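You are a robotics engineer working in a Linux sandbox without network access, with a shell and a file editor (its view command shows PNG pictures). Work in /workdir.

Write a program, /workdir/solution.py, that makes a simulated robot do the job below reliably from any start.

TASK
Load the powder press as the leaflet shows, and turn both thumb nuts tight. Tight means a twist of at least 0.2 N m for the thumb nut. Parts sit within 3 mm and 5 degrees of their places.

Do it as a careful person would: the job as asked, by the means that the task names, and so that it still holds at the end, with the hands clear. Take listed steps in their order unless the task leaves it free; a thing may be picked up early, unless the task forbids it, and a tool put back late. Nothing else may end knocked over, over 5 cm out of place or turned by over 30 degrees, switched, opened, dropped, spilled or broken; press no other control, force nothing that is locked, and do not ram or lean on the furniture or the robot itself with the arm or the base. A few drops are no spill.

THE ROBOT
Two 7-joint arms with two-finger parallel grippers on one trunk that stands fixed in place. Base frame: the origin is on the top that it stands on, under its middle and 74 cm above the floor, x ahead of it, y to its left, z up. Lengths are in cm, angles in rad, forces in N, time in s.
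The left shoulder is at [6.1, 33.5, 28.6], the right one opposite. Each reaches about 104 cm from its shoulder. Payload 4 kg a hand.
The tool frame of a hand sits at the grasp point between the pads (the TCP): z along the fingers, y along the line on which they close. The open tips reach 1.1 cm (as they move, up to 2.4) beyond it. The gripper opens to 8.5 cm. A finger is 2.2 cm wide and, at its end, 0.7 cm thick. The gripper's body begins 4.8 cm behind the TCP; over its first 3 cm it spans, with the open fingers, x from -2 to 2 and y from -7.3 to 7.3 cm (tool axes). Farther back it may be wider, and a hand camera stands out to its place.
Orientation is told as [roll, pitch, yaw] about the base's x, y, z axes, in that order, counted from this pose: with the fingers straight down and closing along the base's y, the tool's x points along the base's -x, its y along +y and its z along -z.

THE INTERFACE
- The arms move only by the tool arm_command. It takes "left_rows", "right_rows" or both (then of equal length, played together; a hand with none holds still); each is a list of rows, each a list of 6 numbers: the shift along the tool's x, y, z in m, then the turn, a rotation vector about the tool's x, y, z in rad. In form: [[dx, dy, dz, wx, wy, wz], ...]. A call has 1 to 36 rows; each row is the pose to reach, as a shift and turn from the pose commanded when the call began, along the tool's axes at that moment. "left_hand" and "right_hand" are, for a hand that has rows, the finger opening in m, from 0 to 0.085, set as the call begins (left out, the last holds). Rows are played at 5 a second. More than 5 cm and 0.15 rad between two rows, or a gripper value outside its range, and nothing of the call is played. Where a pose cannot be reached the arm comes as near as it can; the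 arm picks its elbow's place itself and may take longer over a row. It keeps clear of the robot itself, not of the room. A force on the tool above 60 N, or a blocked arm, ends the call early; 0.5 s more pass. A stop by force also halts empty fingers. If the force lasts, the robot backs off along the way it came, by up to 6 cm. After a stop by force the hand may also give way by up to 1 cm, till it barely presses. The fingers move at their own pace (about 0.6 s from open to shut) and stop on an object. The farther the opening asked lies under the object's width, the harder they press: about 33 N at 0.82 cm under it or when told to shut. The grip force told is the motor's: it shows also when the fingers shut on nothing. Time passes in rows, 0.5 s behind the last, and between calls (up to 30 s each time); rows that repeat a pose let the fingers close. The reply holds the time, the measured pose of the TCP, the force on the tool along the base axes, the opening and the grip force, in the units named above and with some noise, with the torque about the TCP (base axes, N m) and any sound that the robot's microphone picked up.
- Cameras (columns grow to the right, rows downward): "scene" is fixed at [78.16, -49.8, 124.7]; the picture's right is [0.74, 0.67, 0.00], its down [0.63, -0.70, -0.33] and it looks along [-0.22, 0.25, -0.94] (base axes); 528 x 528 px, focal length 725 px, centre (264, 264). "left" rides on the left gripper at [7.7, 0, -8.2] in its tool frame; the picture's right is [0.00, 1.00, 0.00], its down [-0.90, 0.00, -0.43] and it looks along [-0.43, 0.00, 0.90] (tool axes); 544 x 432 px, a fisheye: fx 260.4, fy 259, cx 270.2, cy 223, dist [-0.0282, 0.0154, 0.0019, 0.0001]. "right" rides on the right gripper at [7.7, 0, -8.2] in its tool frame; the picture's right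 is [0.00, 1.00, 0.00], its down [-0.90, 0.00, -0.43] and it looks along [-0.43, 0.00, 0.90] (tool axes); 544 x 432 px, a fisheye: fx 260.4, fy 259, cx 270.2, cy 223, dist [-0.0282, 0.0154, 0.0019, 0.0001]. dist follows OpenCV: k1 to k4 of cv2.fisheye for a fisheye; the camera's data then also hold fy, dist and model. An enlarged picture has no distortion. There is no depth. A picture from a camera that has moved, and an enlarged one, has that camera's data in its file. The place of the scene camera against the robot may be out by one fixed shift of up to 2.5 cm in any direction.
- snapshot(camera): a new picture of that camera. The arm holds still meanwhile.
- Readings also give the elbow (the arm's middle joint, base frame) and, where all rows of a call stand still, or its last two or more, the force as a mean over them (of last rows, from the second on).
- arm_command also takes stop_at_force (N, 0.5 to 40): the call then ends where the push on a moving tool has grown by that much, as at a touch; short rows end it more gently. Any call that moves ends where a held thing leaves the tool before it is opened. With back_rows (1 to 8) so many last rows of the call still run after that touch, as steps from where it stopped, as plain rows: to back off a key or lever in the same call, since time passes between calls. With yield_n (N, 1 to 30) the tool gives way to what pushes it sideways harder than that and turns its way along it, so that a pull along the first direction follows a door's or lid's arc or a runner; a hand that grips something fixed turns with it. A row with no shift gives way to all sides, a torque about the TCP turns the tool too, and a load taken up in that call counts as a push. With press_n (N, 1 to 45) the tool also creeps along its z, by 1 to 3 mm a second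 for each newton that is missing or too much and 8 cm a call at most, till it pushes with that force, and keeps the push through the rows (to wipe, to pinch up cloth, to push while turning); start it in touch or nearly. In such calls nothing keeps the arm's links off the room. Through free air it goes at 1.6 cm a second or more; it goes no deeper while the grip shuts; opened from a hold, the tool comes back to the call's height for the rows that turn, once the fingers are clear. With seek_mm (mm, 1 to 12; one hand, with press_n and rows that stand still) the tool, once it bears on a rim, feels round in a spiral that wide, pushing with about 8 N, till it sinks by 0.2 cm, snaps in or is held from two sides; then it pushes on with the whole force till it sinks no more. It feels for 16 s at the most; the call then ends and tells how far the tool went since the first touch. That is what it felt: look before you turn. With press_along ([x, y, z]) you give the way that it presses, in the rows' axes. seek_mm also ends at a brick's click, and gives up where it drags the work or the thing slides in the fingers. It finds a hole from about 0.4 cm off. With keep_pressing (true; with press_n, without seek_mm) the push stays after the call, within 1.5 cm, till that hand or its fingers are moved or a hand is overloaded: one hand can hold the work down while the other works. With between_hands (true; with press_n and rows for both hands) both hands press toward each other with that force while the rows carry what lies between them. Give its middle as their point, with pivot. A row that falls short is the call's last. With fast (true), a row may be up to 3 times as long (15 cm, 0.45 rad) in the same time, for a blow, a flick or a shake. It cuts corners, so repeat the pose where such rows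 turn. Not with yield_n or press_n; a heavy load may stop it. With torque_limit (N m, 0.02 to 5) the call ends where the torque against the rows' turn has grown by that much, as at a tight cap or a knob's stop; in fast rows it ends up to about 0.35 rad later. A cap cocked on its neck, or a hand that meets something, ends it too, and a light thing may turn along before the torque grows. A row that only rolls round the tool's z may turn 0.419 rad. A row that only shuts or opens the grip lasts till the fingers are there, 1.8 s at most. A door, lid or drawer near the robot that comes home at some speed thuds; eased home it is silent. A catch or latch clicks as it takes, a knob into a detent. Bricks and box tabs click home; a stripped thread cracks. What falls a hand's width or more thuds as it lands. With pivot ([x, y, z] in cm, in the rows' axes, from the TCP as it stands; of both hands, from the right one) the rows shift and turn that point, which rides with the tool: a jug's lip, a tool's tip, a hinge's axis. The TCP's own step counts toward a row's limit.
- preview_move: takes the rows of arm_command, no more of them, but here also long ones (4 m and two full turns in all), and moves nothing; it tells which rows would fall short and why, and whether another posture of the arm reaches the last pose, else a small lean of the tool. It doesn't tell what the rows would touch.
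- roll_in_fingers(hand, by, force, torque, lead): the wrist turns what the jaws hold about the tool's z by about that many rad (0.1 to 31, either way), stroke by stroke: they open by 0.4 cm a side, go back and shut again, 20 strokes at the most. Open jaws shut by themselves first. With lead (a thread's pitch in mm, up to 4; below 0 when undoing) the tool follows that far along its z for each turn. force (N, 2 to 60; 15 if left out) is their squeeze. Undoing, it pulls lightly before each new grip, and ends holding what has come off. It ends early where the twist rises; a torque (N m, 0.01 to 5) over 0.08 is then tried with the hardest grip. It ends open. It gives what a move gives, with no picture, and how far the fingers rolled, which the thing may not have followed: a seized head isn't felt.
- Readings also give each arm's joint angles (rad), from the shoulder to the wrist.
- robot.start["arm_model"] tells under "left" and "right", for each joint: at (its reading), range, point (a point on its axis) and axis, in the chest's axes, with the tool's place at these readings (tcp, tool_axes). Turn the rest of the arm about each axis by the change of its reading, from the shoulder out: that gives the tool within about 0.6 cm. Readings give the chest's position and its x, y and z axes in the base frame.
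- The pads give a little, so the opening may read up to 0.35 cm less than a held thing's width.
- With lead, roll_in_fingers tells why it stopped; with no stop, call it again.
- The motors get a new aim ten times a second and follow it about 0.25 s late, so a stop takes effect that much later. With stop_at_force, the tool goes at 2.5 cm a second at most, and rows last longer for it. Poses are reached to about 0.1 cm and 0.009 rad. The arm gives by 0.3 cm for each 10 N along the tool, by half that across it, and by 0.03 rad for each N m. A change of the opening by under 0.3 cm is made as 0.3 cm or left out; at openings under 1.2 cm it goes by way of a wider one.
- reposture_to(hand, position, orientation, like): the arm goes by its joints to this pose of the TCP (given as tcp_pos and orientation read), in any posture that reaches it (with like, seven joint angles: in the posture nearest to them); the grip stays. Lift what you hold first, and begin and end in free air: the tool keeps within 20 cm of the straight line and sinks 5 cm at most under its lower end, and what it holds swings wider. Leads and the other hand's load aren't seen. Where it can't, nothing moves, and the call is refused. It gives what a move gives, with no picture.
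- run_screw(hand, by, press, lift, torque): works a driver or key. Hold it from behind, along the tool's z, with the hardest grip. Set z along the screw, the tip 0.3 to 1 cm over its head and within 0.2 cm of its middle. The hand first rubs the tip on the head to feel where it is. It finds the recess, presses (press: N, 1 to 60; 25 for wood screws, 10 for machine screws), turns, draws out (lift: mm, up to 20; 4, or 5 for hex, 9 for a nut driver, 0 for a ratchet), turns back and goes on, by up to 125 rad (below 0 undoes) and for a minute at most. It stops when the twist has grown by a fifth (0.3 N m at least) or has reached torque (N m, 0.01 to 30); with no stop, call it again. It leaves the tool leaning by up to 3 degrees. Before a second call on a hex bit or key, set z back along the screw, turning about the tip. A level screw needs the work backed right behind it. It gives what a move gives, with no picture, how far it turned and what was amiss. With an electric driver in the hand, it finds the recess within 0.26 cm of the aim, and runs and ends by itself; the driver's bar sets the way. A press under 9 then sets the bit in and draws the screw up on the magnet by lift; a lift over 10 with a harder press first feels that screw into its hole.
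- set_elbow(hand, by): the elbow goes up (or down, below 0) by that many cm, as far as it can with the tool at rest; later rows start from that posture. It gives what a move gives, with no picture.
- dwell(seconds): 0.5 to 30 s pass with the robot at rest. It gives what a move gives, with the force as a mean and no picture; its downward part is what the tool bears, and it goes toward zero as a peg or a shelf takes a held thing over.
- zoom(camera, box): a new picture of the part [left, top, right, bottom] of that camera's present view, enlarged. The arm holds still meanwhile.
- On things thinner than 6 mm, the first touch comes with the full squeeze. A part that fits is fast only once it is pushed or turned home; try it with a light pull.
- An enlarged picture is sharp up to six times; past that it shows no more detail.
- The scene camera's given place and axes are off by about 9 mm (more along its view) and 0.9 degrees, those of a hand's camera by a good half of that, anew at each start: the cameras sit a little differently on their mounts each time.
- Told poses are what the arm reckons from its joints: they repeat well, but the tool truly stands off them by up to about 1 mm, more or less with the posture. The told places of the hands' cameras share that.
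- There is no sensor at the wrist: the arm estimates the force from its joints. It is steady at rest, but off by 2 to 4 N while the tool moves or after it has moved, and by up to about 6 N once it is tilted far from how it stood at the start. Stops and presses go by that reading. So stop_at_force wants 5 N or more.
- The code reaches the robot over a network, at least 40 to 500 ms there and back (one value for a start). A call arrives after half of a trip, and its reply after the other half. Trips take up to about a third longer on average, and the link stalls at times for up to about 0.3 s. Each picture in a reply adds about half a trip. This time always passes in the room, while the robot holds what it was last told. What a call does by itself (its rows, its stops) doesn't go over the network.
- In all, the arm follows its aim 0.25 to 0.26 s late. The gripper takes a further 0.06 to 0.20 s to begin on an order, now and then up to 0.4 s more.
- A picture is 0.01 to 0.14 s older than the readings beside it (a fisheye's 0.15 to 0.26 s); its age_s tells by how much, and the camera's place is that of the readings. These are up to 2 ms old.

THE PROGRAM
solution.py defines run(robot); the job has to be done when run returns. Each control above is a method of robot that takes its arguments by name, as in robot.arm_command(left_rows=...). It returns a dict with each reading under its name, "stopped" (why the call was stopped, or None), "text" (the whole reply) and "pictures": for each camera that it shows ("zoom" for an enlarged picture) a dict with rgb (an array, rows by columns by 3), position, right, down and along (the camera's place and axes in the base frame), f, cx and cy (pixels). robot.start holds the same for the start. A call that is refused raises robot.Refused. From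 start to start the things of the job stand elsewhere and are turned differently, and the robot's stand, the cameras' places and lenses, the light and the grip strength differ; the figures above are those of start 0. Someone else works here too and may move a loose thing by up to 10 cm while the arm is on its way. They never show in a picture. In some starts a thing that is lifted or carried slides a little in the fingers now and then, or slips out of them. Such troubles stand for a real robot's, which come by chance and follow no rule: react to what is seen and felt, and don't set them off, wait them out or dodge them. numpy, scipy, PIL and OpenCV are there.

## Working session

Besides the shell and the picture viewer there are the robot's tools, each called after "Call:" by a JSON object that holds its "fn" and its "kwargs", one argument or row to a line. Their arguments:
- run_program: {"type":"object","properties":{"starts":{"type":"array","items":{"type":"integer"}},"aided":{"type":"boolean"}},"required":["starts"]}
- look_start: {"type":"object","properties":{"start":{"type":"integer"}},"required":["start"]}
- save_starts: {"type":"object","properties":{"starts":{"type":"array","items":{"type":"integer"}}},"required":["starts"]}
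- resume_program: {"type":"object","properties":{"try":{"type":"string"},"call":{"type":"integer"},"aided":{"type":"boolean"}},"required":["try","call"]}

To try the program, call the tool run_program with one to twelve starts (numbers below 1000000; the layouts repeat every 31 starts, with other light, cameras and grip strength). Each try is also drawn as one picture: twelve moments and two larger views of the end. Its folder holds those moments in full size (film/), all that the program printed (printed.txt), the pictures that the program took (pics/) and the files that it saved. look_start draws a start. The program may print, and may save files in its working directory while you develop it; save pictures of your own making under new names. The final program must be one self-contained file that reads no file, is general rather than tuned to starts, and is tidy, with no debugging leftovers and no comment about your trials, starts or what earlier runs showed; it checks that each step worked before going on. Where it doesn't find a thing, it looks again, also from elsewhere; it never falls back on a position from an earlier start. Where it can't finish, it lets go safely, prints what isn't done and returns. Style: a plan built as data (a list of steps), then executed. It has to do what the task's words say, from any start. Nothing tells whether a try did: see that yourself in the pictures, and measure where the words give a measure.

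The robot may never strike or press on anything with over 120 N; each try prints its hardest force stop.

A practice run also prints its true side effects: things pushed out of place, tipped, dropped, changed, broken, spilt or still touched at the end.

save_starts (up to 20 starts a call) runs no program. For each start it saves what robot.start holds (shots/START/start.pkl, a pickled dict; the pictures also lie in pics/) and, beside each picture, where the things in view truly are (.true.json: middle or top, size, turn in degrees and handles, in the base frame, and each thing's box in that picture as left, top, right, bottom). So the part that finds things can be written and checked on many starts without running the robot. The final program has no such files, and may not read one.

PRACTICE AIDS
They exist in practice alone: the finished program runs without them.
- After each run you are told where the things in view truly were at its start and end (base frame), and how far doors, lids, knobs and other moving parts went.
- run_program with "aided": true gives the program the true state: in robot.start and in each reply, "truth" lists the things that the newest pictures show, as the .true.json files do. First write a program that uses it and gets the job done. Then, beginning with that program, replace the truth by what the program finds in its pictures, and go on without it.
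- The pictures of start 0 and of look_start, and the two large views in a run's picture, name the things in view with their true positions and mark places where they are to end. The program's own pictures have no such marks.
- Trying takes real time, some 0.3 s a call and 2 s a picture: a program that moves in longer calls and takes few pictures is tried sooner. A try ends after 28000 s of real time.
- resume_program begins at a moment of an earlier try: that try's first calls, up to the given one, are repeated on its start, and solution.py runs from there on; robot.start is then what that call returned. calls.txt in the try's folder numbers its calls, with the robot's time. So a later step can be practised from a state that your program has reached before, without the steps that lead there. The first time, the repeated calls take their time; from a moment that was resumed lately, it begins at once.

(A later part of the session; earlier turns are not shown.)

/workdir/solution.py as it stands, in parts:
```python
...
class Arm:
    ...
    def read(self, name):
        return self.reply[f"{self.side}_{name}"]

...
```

Call:
{"fn": "run_program", "kwargs": {
  "starts": [2015,2016,2017,2018,2019,2020,2021,2022,2023,2024,2025]
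}}

```text
start 2015: the program ran to its end; ended at 850 s after 402 calls; force stops 0; side effects: none; picture: runs/026_start2015/film.png
truly, at the start (base frame, cm): blush powder pan middle [36.5, -12.6, 1.3], turned -87.0 degrees; guide ring middle [39.5, -23.3, 1.8], turned 8.0 degrees; pressing tile middle [27.7, -12.3, 1.4], turned -18.0 degrees; plunger middle [52.0, -35.7, 1.2], turned -30.0 degrees; press bridge middle [50.5, -25.7, 2.4], turned 0.0 degrees; thumb nut middle [74.8, -22.7, 1.6], turned 73.0 degrees; thumb nut middle [72.1, -16.8, 1.6], turned 118.0 degrees; press leaflet middle [50.0, 13.0, 13.3], turned 7.0 degrees; press bed middle [50.5, -14.2, 5.1], turned 0.0 degrees; brown work board middle [50.5, -18.2, 0.9], turned 0.0 degrees
truly, at the end (base frame, cm): blush powder pan middle [50.5, -14.2, 2.8], turned -116.0 degrees; guide ring middle [50.5, -14.1, 3.6], turned -17.0 degrees; pressing tile middle [50.5, -14.2, 3.9], turned -48.0 degrees; plunger middle [50.6, -14.1, 5.7], turned -59.0 degrees; press bridge middle [50.6, -14.3, 7.6], turned 0.0 degrees; thumb nut middle [55.1, -14.2, 8.9], turned 28.0 degrees; thumb nut middle [45.9, -14.2, 8.9], turned 76.0 degrees; brown work board middle [50.5, -18.2, 0.9], turned 0.0 degrees; press bed middle [50.5, -14.2, 5.1], turned 0.0 degrees; press leaflet middle [50.0, 13.0, 13.3], turned 7.0 degrees
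The press is loaded and both nuts are tight.

start 2016: the program ran to its end; ended at 1062 s after 469 calls; force stops 0; side effects: none; picture: runs/026_start2016/film.png
truly, at the start (base frame, cm): blush powder pan middle [39.5, -24.6, 1.3], turned 36.0 degrees; guide ring middle [35.6, -16.8, 1.8], turned 102.0 degrees; pressing tile middle [32.1, -28.7, 1.4], turned 128.0 degrees; plunger middle [65.8, -19.6, 2.0], turned -49.0 degrees; press bridge middle [48.2, -25.4, 2.3], turned -151.0 degrees; thumb nut middle [51.6, -33.2, 1.1], turned -27.0 degrees; thumb nut middle [75.8, -16.4, 1.6], turned 132.0 degrees; press leaflet middle [54.1, 12.0, 13.3], turned 9.0 degrees; press bed middle [50.5, -14.2, 5.1], turned 0.0 degrees; brown work board middle [50.5, -18.2, 0.9], turned 0.0 degrees
truly, at the end (base frame, cm): blush powder pan middle [50.5, -14.2, 2.8], turned 7.0 degrees; guide ring middle [50.6, -14.2, 3.6], turned 74.0 degrees; pressing tile middle [50.5, -14.3, 3.9], turned 98.0 degrees; plunger middle [50.5, -14.2, 5.7], turned -78.0 degrees; press bridge middle [50.5, -14.2, 7.6], turned 179.0 degrees; thumb nut middle [55.1, -14.2, 8.9], turned -74.0 degrees; thumb nut middle [45.9, -14.2, 8.9], turned 78.0 degrees; brown work board middle [50.5, -18.2, 0.9], turned 0.0 degrees; press bed middle [50.5, -14.2, 5.1], turned -1.0 degrees; press leaflet middle [54.1, 12.0, 13.3], turned 9.0 degrees
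The press is loaded and both nuts are tight.

start 2017: the program ran to its end; ended at 1200 s after 607 calls; force stops 0; side effects: none; picture: runs/026_start2017/film.png
truly, at the start (base frame, cm): blush powder pan middle [36.2, -25.0, 1.3], turned 57.0 degrees; guide ring middle [36.8, -17.3, 1.8], turned -23.0 degrees; pressing tile middle [21.2, -20.5, 1.0], turned 139.0 degrees; plunger middle [82.3, -22.5, 1.2], turned -68.0 degrees; press bridge middle [56.9, -21.9, 1.4], turned -175.0 degrees; thumb nut middle [53.3, -34.6, 0.8], turned 180.0 degrees; thumb nut middle [68.8, -20.6, 1.6], turned 172.0 degrees; press leaflet middle [49.6, 12.6, 13.3], turned -12.0 degrees; press bed middle [50.5, -14.2, 5.1], turned 0.0 degrees; brown work board middle [50.5, -18.2, 0.9], turned 0.0 degrees
truly, at the end (base frame, cm): blush powder pan middle [50.5, -14.2, 2.8], turned 27.0 degrees; guide ring middle [50.6, -14.2, 3.6], turned -52.0 degrees; pressing tile middle [50.7, -14.2, 3.9], turned 113.0 degrees; plunger middle [50.5, -14.2, 5.7], turned -98.0 degrees; press bridge middle [50.5, -14.3, 7.6], turned 179.0 degrees; thumb nut middle [45.9, -14.2, 8.9], turned 67.0 degrees; thumb nut middle [55.1, -14.3, 8.9], turned 129.0 degrees; brown work board middle [50.5, -18.2, 0.9], turned 0.0 degrees; press bed middle [50.5, -14.2, 5.1], turned -1.0 degrees; press leaflet middle [49.6, 12.6, 13.3], turned -12.0 degrees
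Trying to turn the second nut tight: the nut stands -0.0 cm above the bridge and bore 0.21 N m
Trying to turn the second nut tight: the nut stands -0.0 cm above the bridge and bore 0.25 N m
The press is loaded and both nuts are tight.

start 2018: the program ran to its end; ended at 951 s after 437 calls; force stops 0; side effects: none; picture: runs/026_start2018/film.png
truly, at the start (base frame, cm): blush powder pan middle [37.0, -10.7, 1.3], turned 0.0 degrees; guide ring middle [36.0, -17.5, 1.8], turned 38.0 degrees; pressing tile middle [27.5, -12.3, 1.4], turned -112.0 degrees; plunger middle [47.1, -34.8, 1.2], turned -136.0 degrees; press bridge middle [38.4, -25.6, 1.4], turned -7.0 degrees; thumb nut middle [67.0, -8.8, 1.6], turned -59.0 degrees; thumb nut middle [77.7, -16.3, 1.6], turned 115.0 degrees; press leaflet middle [53.8, 9.4, 13.3], turned -3.0 degrees; brown work board middle [50.5, -18.2, 0.9], turned 0.0 degrees; press bed middle [50.5, -14.2, 5.1], turned 0.0 degrees
truly, at the end (base frame, cm): blush powder pan middle [50.5, -14.3, 2.8], turned -66.0 degrees; guide ring middle [50.5, -14.2, 3.6], turned 30.0 degrees; pressing tile middle [50.4, -14.3, 3.9], turned -140.0 degrees; plunger middle [50.5, -14.2, 5.7], turned -165.0 degrees; press bridge middle [50.6, -14.3, 7.6], turned 0.0 degrees; thumb nut middle [45.9, -14.2, 8.9], turned -101.0 degrees; thumb nut middle [55.1, -14.3, 8.9], turned 56.0 degrees; brown work board middle [50.5, -18.2, 0.9], turned 0.0 degrees; press bed middle [50.5, -14.2, 5.1], turned 0.0 degrees; press leaflet middle [53.8, 9.4, 13.3], turned -3.0 degrees
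The press is loaded and both nuts are tight.

start 2019: the program ran to its end; ended at 1098 s after 519 calls; force stops 0; side effects: none; picture: runs/026_start2019/film.png
truly, at the start (base frame, cm): blush powder pan middle [37.0, -10.7, 1.3], turned 0.0 degrees; guide ring middle [37.0, -19.2, 1.8], turned 0.0 degrees; pressing tile middle [22.1, -18.6, 1.3], turned 39.0 degrees; plunger middle [77.8, -13.9, 2.0], turned 11.0 degrees; press bridge middle [46.2, -26.5, 2.1], turned 89.0 degrees; thumb nut middle [69.7, -6.2, 1.6], turned -108.0 degrees; thumb nut middle [75.7, -19.8, 1.6], turned -110.0 degrees; press leaflet middle [52.1, 11.1, 13.3], turned -7.0 degrees; press bed middle [50.5, -14.2, 5.1], turned 0.0 degrees; brown work board middle [50.5, -18.2, 0.9], turned 0.0 degrees
truly, at the end (base frame, cm): blush powder pan middle [50.5, -14.3, 2.8], turned -51.0 degrees; guide ring middle [50.6, -14.3, 3.6], turned -29.0 degrees; pressing tile middle [50.6, -14.4, 3.9], turned 9.0 degrees; plunger middle [50.5, -14.2, 5.7], turned -34.0 degrees; press bridge middle [50.6, -14.2, 7.6], turned -1.0 degrees; thumb nut middle [55.1, -14.3, 8.9], turned -151.0 degrees; thumb nut middle [45.9, -14.2, 8.9], turned -164.0 degrees; brown work board middle [50.5, -18.2, 0.9], turned 0.0 degrees; press bed middle [50.5, -14.2, 5.1], turned -1.0 degrees; press leaflet middle [52.1, 11.1, 13.3], turned -7.0 degrees
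Trying to put the pan into the recess: it is no longer where it was
Trying to put the bridge over the studs: stopped in row 6 (right hand): the held thing left the tool; the commanded pose is now the measured one
The press is loaded and both nuts are tight.

start 2020: the program ran to its end; ended at 958 s after 437 calls; force stops 0; side effects: none; picture: runs/026_start2020/film.png
truly, at the start (base frame, cm): blush powder pan middle [39.1, -16.7, 1.3], turned -30.0 degrees; guide ring middle [35.4, -23.9, 1.8], turned 83.0 degrees; pressing tile middle [24.3, -11.3, 1.4], turned 71.0 degrees; plunger middle [49.6, -5.0, 2.0], turned -179.0 degrees; press bridge middle [55.7, -25.6, 2.2], turned -177.0 degrees; thumb nut middle [49.6, -34.6, 0.8], turned 96.0 degrees; thumb nut middle [73.0, -21.6, 1.6], turned -104.0 degrees; press leaflet middle [51.2, 10.3, 13.3], turned -1.0 degrees; press bed middle [50.5, -14.2, 5.1], turned 0.0 degrees; brown work board middle [50.5, -18.2, 0.9], turned 0.0 degrees
truly, at the end (base frame, cm): blush powder pan middle [50.6, -14.2, 2.8], turned -60.0 degrees; guide ring middle [50.6, -14.2, 3.6], turned 54.0 degrees; pressing tile middle [50.6, -14.2, 3.9], turned 40.0 degrees; plunger middle [50.5, -14.1, 5.7], turned 152.0 degrees; press bridge middle [50.6, -14.2, 7.6], turned 179.0 degrees; thumb nut middle [45.9, -14.2, 8.9], turned -22.0 degrees; thumb nut middle [55.1, -14.3, 8.9], turned -148.0 degrees; brown work board middle [50.5, -18.2, 0.9], turned 0.0 degrees; press bed middle [50.5, -14.2, 5.1], turned -1.0 degrees; press leaflet middle [51.2, 10.3, 13.3], turned -1.0 degrees
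The press is loaded and both nuts are tight.

start 2021: the program ran to its end; ended at 1013 s after 424 calls; force stops 0; side effects: none; picture: runs/026_start2021/film.png
truly, at the start (base frame, cm): blush powder pan middle [37.0, -10.7, 1.3], turned 0.0 degrees; guide ring middle [35.4, -22.1, 1.8], turned 58.0 degrees; pressing tile middle [17.2, -14.9, 0.6], turned 152.0 degrees; plunger middle [66.8, -28.8, 2.0], turned -75.0 degrees; press bridge middle [50.5, -25.7, 2.4], turned 0.0 degrees; thumb nut middle [47.2, -32.1, 1.6], turned -30.0 degrees; thumb nut middle [73.4, -22.2, 1.6], turned -111.0 degrees; press leaflet middle [51.2, 10.6, 13.3], turned 5.0 degrees; press bed middle [50.5, -14.2, 5.1], turned 0.0 degrees; brown work board middle [50.5, -18.2, 0.9], turned 0.0 degrees
truly, at the end (base frame, cm): blush powder pan middle [50.5, -14.3, 2.8], turned -30.0 degrees; guide ring middle [50.6, -14.3, 3.6], turned 29.0 degrees; pressing tile middle [50.6, -14.3, 3.9], turned 65.0 degrees; plunger middle [50.5, -14.2, 5.7], turned -105.0 degrees; press bridge middle [50.5, -14.2, 7.6], turned 0.0 degrees; thumb nut middle [45.9, -14.2, 8.9], turned -72.0 degrees; thumb nut middle [55.1, -14.3, 8.9], turned -154.0 degrees; brown work board middle [50.5, -18.2, 0.9], turned 0.0 degrees; press bed middle [50.5, -14.2, 5.1], turned -1.0 degrees; press leaflet middle [51.2, 10.6, 13.3], turned 5.0 degrees
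The press is loaded and both nuts are tight.

start 2022: the program ran to its end; ended at 846 s after 400 calls; force stops 0; side effects: none; picture: runs/026_start2022/film.png
truly, at the start (base frame, cm): blush powder pan middle [31.6, -16.6, 1.3], turned 1.0 degrees; guide ring middle [32.3, -25.5, 1.8], turned 97.0 degrees; pressing tile middle [26.2, -10.0, 1.4], turned -5.0 degrees; plunger middle [55.9, -26.9, 2.0], turned -125.0 degrees; press bridge middle [42.3, -24.7, 2.4], turned -148.0 degrees; thumb nut middle [62.5, -29.0, 1.6], turned 171.0 degrees; thumb nut middle [67.6, -15.4, 1.6], turned 58.0 degrees; press leaflet middle [49.0, 9.2, 13.3], turned 0.0 degrees; press bed middle [45.5, -14.2, 5.1], turned 0.0 degrees; brown work board middle [45.5, -18.2, 0.9], turned 0.0 degrees
truly, at the end (base frame, cm): blush powder pan middle [45.5, -14.3, 2.8], turned -27.0 degrees; guide ring middle [45.5, -14.3, 3.6], turned 69.0 degrees; pressing tile middle [45.5, -14.3, 3.9], turned -35.0 degrees; plunger middle [45.5, -14.2, 5.7], turned -154.0 degrees; press bridge middle [45.6, -14.2, 7.6], turned 180.0 degrees; thumb nut middle [40.9, -14.2, 8.9], turned 129.0 degrees; thumb nut middle [50.1, -14.3, 8.9], turned 14.0 degrees; brown work board middle [45.5, -18.2, 0.9], turned 0.0 degrees; press bed middle [45.5, -14.3, 5.1], turned 0.0 degrees; press leaflet middle [49.0, 9.2, 13.3], turned 0.0 degrees
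The press is loaded and both nuts are tight.

start 2023: the program ran to its end; ended at 932 s after 418 calls; force stops 0; side effects: none; picture: runs/026_start2023/film.png
truly, at the start (base frame, cm): blush powder pan middle [37.0, -10.7, 1.3], turned 0.0 degrees; guide ring middle [37.0, -19.2, 1.8], turned 0.0 degrees; pressing tile middle [40.5, -30.5, 1.4], turned -107.0 degrees; plunger middle [67.5, -14.3, 2.0], turned -19.0 degrees; press bridge middle [54.4, -25.5, 2.4], turned -21.0 degrees; thumb nut middle [64.5, -22.7, 1.6], turned -148.0 degrees; thumb nut middle [76.3, -17.9, 1.6], turned -47.0 degrees; press leaflet middle [46.8, 13.0, 13.3], turned 4.0 degrees; press bed middle [50.5, -14.2, 5.1], turned 0.0 degrees; brown work board middle [50.5, -18.2, 0.9], turned 0.0 degrees
truly, at the end (base frame, cm): blush powder pan middle [50.6, -14.2, 2.8], turned -29.0 degrees; guide ring middle [50.6, -14.2, 3.6], turned -29.0 degrees; pressing tile middle [50.6, -14.1, 3.9], turned -136.0 degrees; plunger middle [50.6, -14.2, 5.7], turned -49.0 degrees; press bridge middle [50.6, -14.2, 7.6], turned -1.0 degrees; thumb nut middle [46.0, -14.1, 8.9], turned 167.0 degrees; thumb nut middle [55.2, -14.2, 8.9], turned -99.0 degrees; brown work board middle [50.5, -18.2, 0.9], turned 0.0 degrees; press bed middle [50.6, -14.2, 5.1], turned -1.0 degrees; press leaflet middle [46.8, 13.0, 13.3], turned 4.0 degrees
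The press is loaded and both nuts are tight.

start 2024: the program ran to its end; ended at 1015 s after 460 calls; force stops 0; side effects: none; picture: runs/026_start2024/film.png
truly, at the start (base frame, cm): blush powder pan middle [35.5, -25.7, 1.3], turned 134.0 degrees; guide ring middle [31.5, -15.6, 1.8], turned -136.0 degrees; pressing tile middle [12.5, -15.8, 0.6], turned 135.0 degrees; plunger middle [70.8, -9.6, 2.0], turned -58.0 degrees; press bridge middle [45.5, -25.7, 2.4], turned 0.0 degrees; thumb nut middle [37.8, -32.8, 1.3], turned -34.0 degrees; thumb nut middle [71.7, -17.2, 1.6], turned -23.0 degrees; press leaflet middle [46.7, 11.1, 13.3], turned -8.0 degrees; press bed middle [45.5, -14.2, 5.1], turned 0.0 degrees; brown work board middle [45.5, -18.2, 0.9], turned 0.0 degrees
truly, at the end (base frame, cm): blush powder pan middle [45.5, -14.2, 2.8], turned 105.0 degrees; guide ring middle [45.6, -14.2, 3.6], turned -165.0 degrees; pressing tile middle [45.6, -14.2, 3.9], turned 105.0 degrees; plunger middle [45.6, -14.2, 5.7], turned -90.0 degrees; press bridge middle [45.6, -14.2, 7.6], turned 0.0 degrees; thumb nut middle [50.1, -14.2, 8.9], turned -88.0 degrees; thumb nut middle [40.9, -14.2, 8.9], turned -68.0 degrees; brown work board middle [45.5, -18.2, 0.9], turned 0.0 degrees; press bed middle [45.5, -14.2, 5.1], turned 0.0 degrees; press leaflet middle [46.7, 11.1, 13.3], turned -8.0 degrees
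The press is loaded and both nuts are tight.

start 2025: the program ran to its end; ended at 1000 s after 507 calls; force stops 0; side effects: none; picture: runs/026_start2025/film.png
truly, at the start (base frame, cm): blush powder pan middle [37.3, -12.8, 1.3], turned 147.0 degrees; guide ring middle [37.0, -19.2, 1.8], turned 0.0 degrees; pressing tile middle [21.9, -21.7, 1.2], turned -20.0 degrees; plunger middle [46.5, -34.5, 1.2], turned 107.0 degrees; press bridge middle [52.5, -22.6, 1.9], turned 171.0 degrees; thumb nut middle [57.9, -30.8, 1.6], turned 177.0 degrees; thumb nut middle [71.8, -17.4, 1.6], turned -34.0 degrees; press leaflet middle [46.1, 10.5, 13.3], turned 8.0 degrees; press bed middle [50.5, -14.2, 5.1], turned 0.0 degrees; brown work board middle [50.5, -18.2, 0.9], turned 0.0 degrees
truly, at the end (base frame, cm): blush powder pan middle [50.5, -14.2, 2.8], turned 172.0 degrees; guide ring middle [50.5, -14.2, 3.6], turned -29.0 degrees; pressing tile middle [50.5, -14.2, 3.9], turned -51.0 degrees; plunger middle [50.5, -14.1, 5.7], turned 79.0 degrees; press bridge middle [50.4, -14.2, 7.6], turned 179.0 degrees; thumb nut middle [55.1, -14.3, 8.9], turned 132.0 degrees; thumb nut middle [45.9, -14.2, 8.9], turned -100.0 degrees; brown work board middle [50.5, -18.2, 0.9], turned 0.0 degrees; press bed middle [50.5, -14.2, 5.1], turned 0.0 degrees; press leaflet middle [46.1, 10.5, 13.3], turned 8.0 degrees
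Trying to put the tile into the ring: stopped in row 9 (right hand): the held thing left the tool; the commanded pose is now the measured one
Trying to put the first nut on its stud: stopped in row 13 (right hand): the held thing left the tool; the commanded pose is now the measured one
The press is loaded and both nuts are tight.
```

```bash
cd /workdir; cmp solution.py final_026.py && echo same; ls runs/026_start2017; tail -5 runs/026_start2017/calls.txt | cut -c1-250; python3 - <<'E'
import cv2,numpy as np,glob
ims=[]
for r in sorted(glob.glob('runs/026_*')):
    f=sorted(glob.glob(r+'/pics/*zoom.png'))[-2]
    im=cv2.resize(cv2.imread(f),(330,330),interpolation=cv2.INTER_AREA); cv2.putText(im,r[-4:],(5,22),0,0.7,(0,255,255),2); ims.append(im)
ims.append(0*ims[0])
cv2.imwrite('pics/m1.png',np.vstack([np.hstack(ims[i:i+4]) for i in (0,4,8)]))
E
```

```text
same
calls.txt
film
film.png
pics
printed.txt
solution.py
603 1194.0 s arm_command
604 1195.2 s dwell
605 1195.3 s zoom
606 1195.5 s zoom
607 1199.8 s arm_command
```

View /workdir/pics/m1.png

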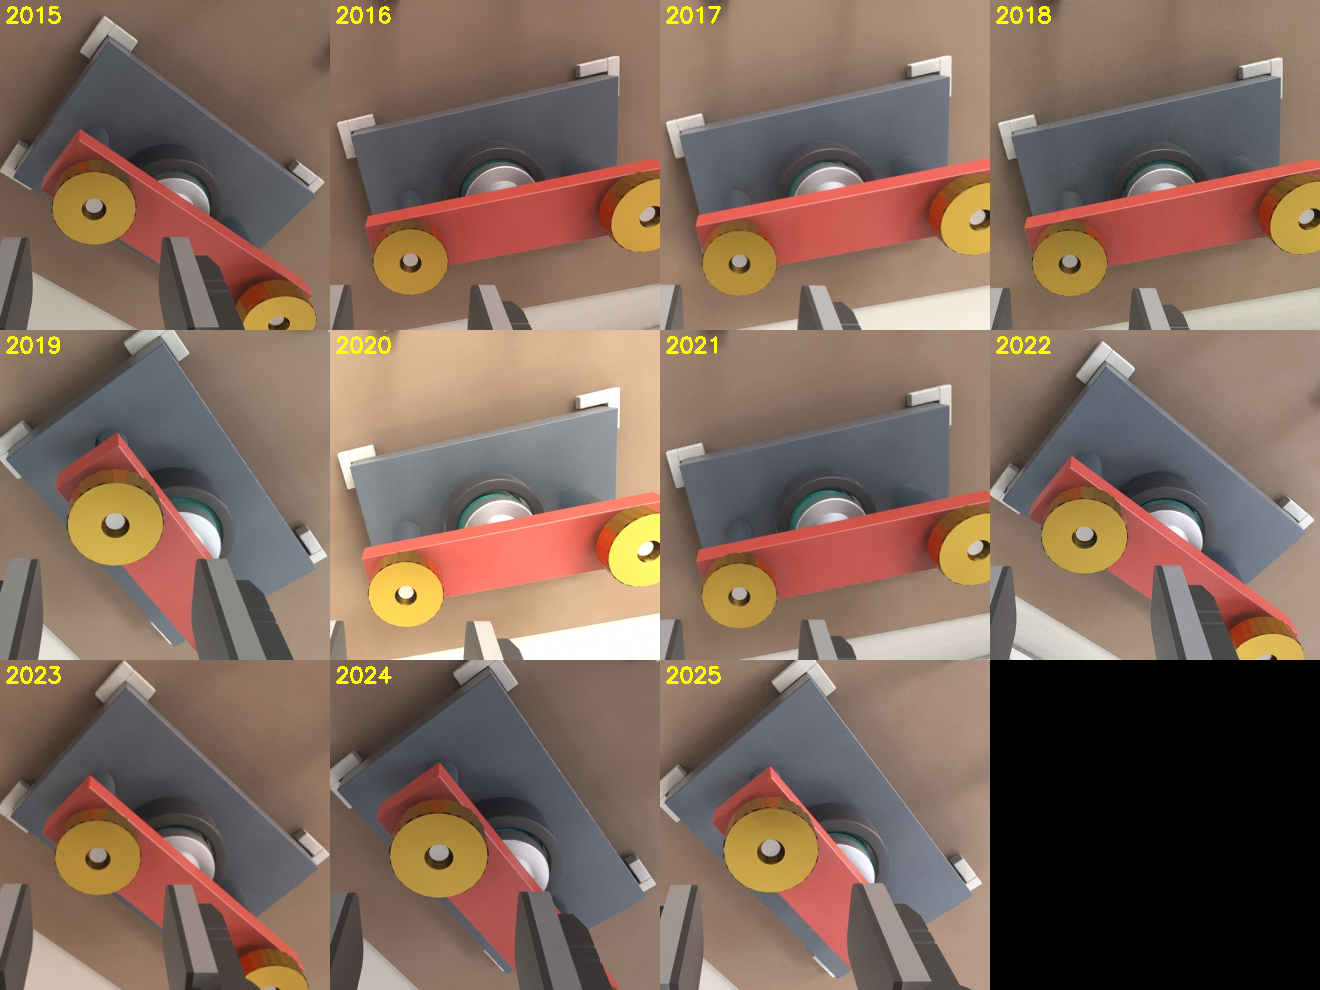

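View /workdir/runs/026_start2025/film.png

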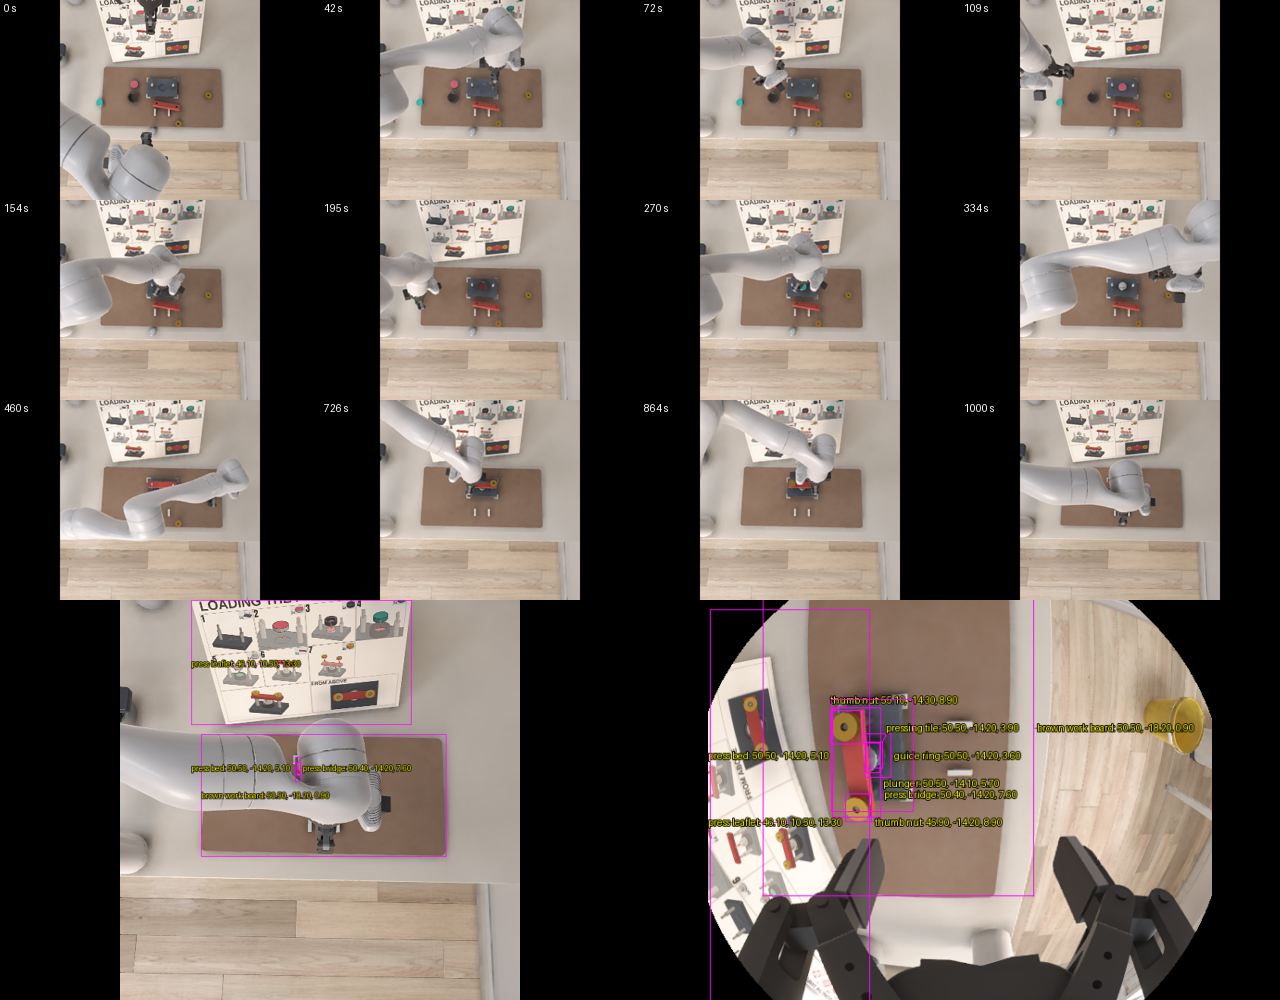

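```bash
cd /workdir && cmp solution.py final_026.py && echo same && wc -l solution.py && python3 -c "import ast;ast.parse(open('solution.py').read());print('parses')" && grep -nE "open\(|pickle|truth|import " solution.py; ls
```

```text
same
1265 solution.py
parses
6:import itertools
7:from contextlib import suppress
8:from dataclasses import dataclass
9:from functools import cached_property, reduce
11:import cv2
12:import numpy as np
13:from scipy.spatial.transform import Rotation
base.py
build.sh
cal.pkl
dev.py
e1.py
e2.py
e3.py
e4.py
ed.py
final.sh
final_026.py
fits.pkl
geo.py
geo2.py
kin.py
mlog.py
mont.py
old_collect.py
pics
pv.py
runs
shots
solution.py
src
src_012
src_013
src_016
src_024
src_026
start0
t1.py
t10.py
t11.py
t12.py
t13.py
t14.py
t15.py
t16.py
t17.pkl
t17.py
t18.pkl
t18.py
t19.py
t2.py
t20.pkl
t20.py
t21.py
t3.py
t4.py
t5.py
t6.py
t7.py
t8.py
t9.py
tab.py
tw.pkl
x1.py
```

```bash
cd /workdir && sed -n 1,420p solution.py
```

```text
"""Loads the powder press as its leaflet shows and turns both thumb nuts tight.

The right arm does the work. Parts are found by colour and outline in the hand camera's pictures,
and their poses are measured by fitting edge models to enlarged pictures. Lengths are in cm.
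"""
import itertools
from contextlib import suppress
from dataclasses import dataclass
from functools import cached_property, reduce

import cv2
import numpy as np
from scipy.spatial.transform import Rotation

X, Y, Z = np.eye(3)
PI = np.pi


class Trouble(Exception):
    """Something did not go as planned."""


# ---------------------------------------------------------------- geometry

def turn(vector):
    return Rotation.from_rotvec(vector).as_matrix()


def turn_of(matrix):
    return Rotation.from_matrix(matrix).as_rotvec()


def unit(vector):
    return vector / np.maximum(np.linalg.norm(vector, axis=-1, keepdims=True), 1e-9)


def swing(a, b):
    """The shortest turn, as a rotation vector, that takes direction a to direction b."""
    axis = np.cross(a, b)
    size = np.linalg.norm(axis)
    return (axis / size if size > 1e-9 else X) * np.arctan2(size, np.dot(a, b))


def angle(a, b):
    return float(np.linalg.norm(swing(a, b)))


def wrap(value, near=0.0, period=2 * PI):
    return near + (value - near + period / 2) % period - period / 2


class Pose:
    def __init__(self, p=(0, 0, 0), R=np.eye(3)):
        self.p, self.R = np.array(p, float), R

    def __call__(self, points):
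        return np.asarray(points, float) @ self.R.T + self.p

    def __matmul__(self, other):
        return Pose(self(other.p), self.R @ other.R)

    def local(self, points):
        return (np.asarray(points, float) - self.p) @ self.R

    def inverse(self):
        return Pose(-self.p @ self.R, self.R.T)

    def moved(self, shift, spin=(0, 0, 0)):
        return Pose(self.p + shift, turn(spin) @ self.R)

    def at_height(self, z):
        return Pose([self.p[0], self.p[1], z], self.R)

    @property
    def axis(self):
        return self.R[:, 2]

    @property
    def heading(self):
        return np.arctan2(self.R[1, 0], self.R[0, 0])


# ---------------------------------------------------------------- the arm

FINGERS_DOWN = np.diag([-1.0, 1.0, -1.0])
SHOULDER = np.array([6.1, -33.5, 28.6])
WRIST_TO_TCP = 31.0
WRIST_REACH = (26.5, 71.5)
OPEN = 8.5
TRAVEL_Z = 14.0


def hand_axes(yaw, lean=(0, 0, 0)):
    return turn(lean) @ turn(yaw * Z) @ FINGERS_DOWN


def yaw_and_lean(R, near=PI):
    lean = swing(-Z, R[:, 2])
    return wrap(Pose(R=turn(-lean) @ R @ FINGERS_DOWN).heading, near), lean


def reachable(pose, slack=0.0):
    return WRIST_REACH[0] - slack < np.linalg.norm(pose([0, 0, -WRIST_TO_TCP]) - SHOULDER) < WRIST_REACH[1] + slack


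def drawn_back(pose):
    """The pose moved back along the fingers to the height for travel."""
    return pose.moved(pose.axis * max(TRAVEL_Z - 1 - pose.p[2], 0) / pose.axis[2])


def tip_reach(opening):
    """How far the fingertips stand beyond the TCP."""
    return np.sqrt(5.75 ** 2 - (opening / 2 - 0.55) ** 2) - 3.33


class Arm:
    def __init__(self, robot, side):
        self.robot, self.side = robot, side
        self.offset = np.zeros(3)  # from the arm's own reckoning to the one that the pictures carry
        self.reply, self.settled = robot.start, True

    def read(self, name):
        return self.reply[f"{self.side}_{name}"]

    @property
    def pose(self):
        R = Rotation.from_euler("xyz", self.read("orientation")).as_matrix() @ FINGERS_DOWN
        return Pose(self.read("tcp_pos") + self.offset, R)

    @property
    def opening(self):
        return self.read("grip_width")

    def call(self, control, **arguments):
        self.reply, self.settled = getattr(self.robot, control)(**arguments), control == "dwell"
        return self.reply["stopped"]

    def play(self, rows, opening=None, **options):
        options[f"{self.side}_rows"] = [[float(v) for v in row] for row in rows]
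        if opening is not None:
            options[f"{self.side}_hand"] = float(np.clip(opening, 0, OPEN)) / 100
        return self.call("arm_command", **options)

    def grip(self, opening):
        self.play([np.zeros(6)] * 4, opening)

    def path(self, goals, step):
        """Poses a row apart, resting for a row at each goal. The working hand's yaw stays within its wrist's range."""
        here = self.pose
        working = self.side == "right"
        yaw, lean = yaw_and_lean(here.R, PI + self.read("joint angles")[6] if working else 0.0)
        state, states = np.r_[here.p, lean, yaw], []
        for goal in goals:
            yaw, lean = yaw_and_lean(goal.R, state[6])
            if working and abs(yaw - state[6]) > 0.2:
                yaw = wrap(yaw, PI)
            change = np.r_[goal.p, lean, yaw] - state
            count = int(max(np.linalg.norm(change[:3]) / step, (np.linalg.norm(change[3:6]) + abs(change[6])) / 0.135)) + 1
            states += [state + change * min((k + 1) / count, 1) for k in range(count + 1)]
            state = states[-1]
        return [Pose(s[:3], hand_axes(s[6], s[3:6])) for s in states]

    def move(self, *goals, step=4.0, **options):
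        """Goes through the goals; returns why it was stopped, or None."""
        return self.follow(self.path(goals, step), **options)

    def follow(self, poses, opening=None, **options):
        while poses:
            here, rows = self.pose.inverse(), []
            while poses and len(rows) < 36 and (not rows or np.linalg.norm(rows[-1][3:]) < 2.7):
                row = here @ poses.pop(0)
                rows.append(np.r_[row.p / 100, turn_of(row.R)])
            stopped = self.play(rows, opening, **options)
            if stopped:
                return stopped
            miss = row.inverse() @ here @ self.pose
            if np.linalg.norm(miss.p) > 0.6 or np.linalg.norm(turn_of(miss.R)) > 0.06:
                return "the arm fell short"
        return None

    def go(self, *goals, **options):
        stopped = self.move(*goals, **options)
        if stopped:
            raise Trouble(stopped)

    def rise(self):
        """Draws the hand back along its fingers till it is above everything on the table."""
        if self.pose.p[2] < TRAVEL_Z - 1.5:
            self.move(drawn_back(self.pose), step=2.0)
        if self.pose.p[2] < TRAVEL_Z - 1.5:
            raise Trouble("the hand cannot rise")

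    def travel(self, goal, opening=None):
        """Goes to the goal by a way above everything on the table; the fingers move once they are up there."""
        self.rise()
        self.go(drawn_back(goal), opening=opening)
        if goal.p[2] < TRAVEL_Z - 1:
            self.go(goal, step=0.5, stop_at_force=10)

    def reposture(self):
        """Takes the working posture: elbow up, wrist in the middle of its range."""
        stopped = self.call("reposture_to", hand=self.side, position=[48, -28, 30], orientation=[0, 0, PI],
                            like=[0.2, 0.45, 0.1, 1.45, 0.0, 1.2, 0.0])
        if stopped:
            raise Trouble(stopped)


# ---------------------------------------------------------------- the hand camera

MOUNT = Pose([7.7, 0.0, -8.1], np.array([[0, -0.9028, -0.43], [1, 0, 0], [0, -0.43, 0.9028]]))


def mount_error(values):
    return Pose(values[:3], turn(values[3:6]))


class View:
    """A picture of the hand camera, with the pose of the tool when it was taken."""

    def __init__(self, picture, opening, error):
        self.lens, self.rgb, self.opening = picture, picture["rgb"], opening
        u, _, v = np.linalg.svd(np.c_[picture["right"], picture["down"], picture["along"]])
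        self.told = Pose(picture["position"], u @ v)
        self.tool = self.told @ MOUNT.inverse()
        self.camera = self.told @ error
        self.smooth = cv2.GaussianBlur(np.log(self.rgb + np.float32(15)), (0, 0), 0.8)

    def project(self, points, camera=None):
        return to_pixels(self.lens, (camera or self.camera).local(points))

    def scale(self, point):
        """Pixels to the cm at that point."""
        return self.lens["f"] / max(self.camera.local(point)[2], 1.0)

    def inside(self, pixels, border=3):
        height, width = self.rgb.shape[:2]
        return ((pixels > border) & (pixels < [width - 1 - border, height - 1 - border])).all(-1)

    def sample(self, pixels):
        pixels = pixels.astype(np.float32)
        return cv2.remap(self.smooth, pixels[..., 0], pixels[..., 1], cv2.INTER_LINEAR, borderMode=cv2.BORDER_REPLICATE)

    @cached_property
    def edge_maps(self):
        """The size of a cell in pixels, and for each of twelve directions how clear an edge each cell holds."""
        maps = [cv2.resize(cv2.dilate(m, np.ones((3, 3))), None, fx=0.25, fy=0.25, interpolation=cv2.INTER_AREA)
                for m in edge_evidence(self.smooth, 12)]
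        return 4, np.array([cv2.GaussianBlur(m, (0, 0), 0.7) for m in maps])


def edge_evidence(image, count):
    """For each of so many directions of an edge's normal, a map of how clearly such an edge shows."""
    dx, dy = (cv2.Sobel(image, cv2.CV_32F, *order, scale=0.125) for order in ((1, 0), (0, 1)))
    xx, xy, yy = (dx * dx).sum(-1), (dx * dy).sum(-1), (dy * dy).sum(-1)
    for a in np.arange(count) * PI / count:
        c, s = np.cos(a), np.sin(a)
        across = np.sqrt(np.abs(c * c * xx + 2 * c * s * xy + s * s * yy))
        along = np.sqrt(np.abs(s * s * xx - 2 * c * s * xy + c * c * yy))
        clear = np.maximum(across - 2 * along - 0.006, 0)
        yield (clear / (clear + 0.03)).astype(np.float32)


def to_pixels(lens, points):
    xy, depth = points[..., :2], points[..., 2:]
    if lens.get("model") == "fisheye":
        theta = np.arctan2(np.linalg.norm(xy, axis=-1, keepdims=True), depth)
        xy = unit(xy) * theta * (1 + sum(k * theta ** (2 * i + 2) for i, k in enumerate(lens["dist"])))
    else:
        xy = xy / np.maximum(depth, 0.1)
    return xy * [lens["f"], lens.get("fy", lens["f"])] + [lens["cx"] - 0.5, lens["cy"] - 0.5]


class Camera:
    def __init__(self, robot, arm):
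        self.robot, self.arm = robot, arm
        self.lens = robot.start["pictures"]["right"]
        self.error = Pose()

    def take(self, control, name, **arguments):
        if not self.arm.settled:
            self.arm.call("dwell", seconds=0.6)
        picture = getattr(self.robot, control)(camera="right", **arguments)["pictures"][name]
        view = View(picture, self.arm.opening, self.error)
        self.arm.offset = view.tool.p - self.arm.read("tcp_pos")
        return view

    def wide(self):
        return self.take("snapshot", "right")

    def close(self, points, margin):
        """An enlarged picture that holds the points with a margin round them."""
        around = np.asarray(points, float).reshape(-1, 1, 3) + margin * np.r_[np.eye(3), -np.eye(3)]
        pixels = to_pixels(self.lens, (self.arm.pose @ MOUNT @ self.error).local(around.reshape(-1, 3)))
        low, high = pixels.min(0), pixels.max(0)
        half = np.clip((high - low).max() / 2, 46, 170)
        middle = np.clip((low + high) / 2, half, np.array(self.lens["rgb"].shape[1::-1]) - half)
        box = [int(v) for v in np.r_[middle - half, middle + half]]
        return self.take("zoom", "zoom", box=box)


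def viewpoint(target, sideways):
    """A pose within reach, above everything on the table, from which the camera sees the target."""
    outward = unit((target - SHOULDER) * [1, 1, 0])
    for lean in np.radians([0, 8, -8, 16, -16, 24, -24, 32, -32, 40, -40]):
        R = hand_axes(PI, np.cross(outward, Z) * lean)
        pose = Pose(target + sideways * Y - R @ [2.5, 0, 12.0], R)
        pose = pose.at_height(max(pose.p[2], TRAVEL_Z + 5 * abs(lean)))
        if reachable(pose):
            return pose
    raise Trouble("it lies out of reach")


SURVEYS = [[Pose([x, -18, 32], hand_axes(PI / 2)) for x in (28, 47, 65)],
           [Pose([x, y, 26], hand_axes(PI, Y * lean)) for x, y, lean in
            ((68, -30, -0.3), (68, -10, -0.3), (46, -10, 0), (46, -30, 0), (28, -26, 0.2), (28, -12, 0.2))]]
CALIBRATION_VIEWS = [(5, -4, 21, PI / 2), (-4, -5, 14, PI / 2), (-6, -6, 15, PI), (4, 4, 16, 1.5 * PI),
                     (-3, 2, 21, 1.5 * PI), (4, 4, 20, PI), (0, 0, 13, PI)]


# ---------------------------------------------------------------- shapes

def corner_distance(*excess):
    """The signed distance from a solid, given how far a point lies beyond each of its bounds."""
    return np.sqrt(sum(np.maximum(e, 0) ** 2 for e in excess)) + np.minimum(reduce(np.maximum, excess), 0)


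def circle(radius, z, x=0.0, count=48):
    """Points on a level circle, each with its tangent."""
    a = np.arange(count) * 2 * PI / count
    return np.c_[x + radius * np.cos(a), radius * np.sin(a), z + 0 * a, -np.sin(a), np.cos(a), 0 * a]


def line(start, end, spacing=0.3):
    """Points on a line, each with its tangent."""
    span = np.subtract(end, start)
    count = max(int(np.linalg.norm(span) / spacing), 2)
    return np.c_[start + span * (np.arange(count)[:, None] + 0.5) / count, np.tile(unit(span), (count, 1))]


def rectangle(x, y, z):
    corners = [(x, y, z), (-x, y, z), (-x, -y, z), (x, -y, z)]
    return np.vstack([line(corners[k - 1], corners[k]) for k in range(4)])


@dataclass
class Tube:
    """An upright cylinder, hollow where it has a bore."""
    radius: float
    bottom: float
    top: float
    bore: float = -9.0
    x: float = 0.0

    def distance(self, points):
        r, z = np.hypot(points[..., 0] - self.x, points[..., 1]), points[..., 2]
        return corner_distance(np.maximum(r - self.radius, self.bore - r), np.maximum(self.bottom - z, z - self.top))

    def contour(self, eye):
        dx, dy = eye[0] - self.x, eye[1]
        spread = np.arccos(min(self.radius / np.hypot(dx, dy), 1.0))
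        feet = [[self.x + self.radius * np.cos(a), self.radius * np.sin(a), 0]
                for a in np.arctan2(dy, dx) + np.array([spread, -spread])]
        return [line(foot + (self.bottom + 0.2) * Z, foot + (self.top - 0.2) * Z) for foot in feet]


@dataclass
class Block:
    low: tuple
    high: tuple

    def distance(self, points):
        return corner_distance(*(np.maximum(self.low[k] - points[..., k], points[..., k] - self.high[k]) for k in range(3)))

    def contour(self, eye):
        return []


@dataclass(eq=False)
class Shape:
    """A rigid thing. Its origin is the middle of its underside."""
    name: str
    solids: list
    edges: list = ()
    face: np.ndarray = None  # points on top that show its colour
    colour: tuple = ()  # log red/green, log blue/green and log brightness, all against the work board
    leeway: tuple = ()  # of the colour
    radius: float = 0.0
    height: float = 0.0
    width: float = 0.0  # between the fingers
    grip_level: float = 0.0  # of the fingertips above its underside

    def distance(self, points):
        return reduce(np.minimum, (solid.distance(points) for solid in self.solids))

    def outline(self, eye):
        return np.vstack([*self.edges, *[edge for solid in self.solids for edge in solid.contour(eye)]])


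@dataclass(eq=False)
class Thing:
    shape: Shape
    pose: Pose

    def distance(self, points):
        return self.shape.distance(self.pose.local(points))

    def apart(self, other):
        """How far it lies from the other, seen from above."""
        return np.linalg.norm((self.middle - other.middle)[:2])

    @property
    def middle(self):
        return self.pose(self.shape.height / 2 * Z)

    @property
    def span(self):
        """Points along its length."""
        ends = {BRIDGE: [-5 * X, 5 * X], BED: [-6 * X - 3 * Y, 6 * X + 3 * Y, 6 * X - 3 * Y, 3 * Y - 6 * X]}
        return self.pose(np.array(ends.get(self.shape, [0 * X])) + self.shape.height / 2 * Z)
```

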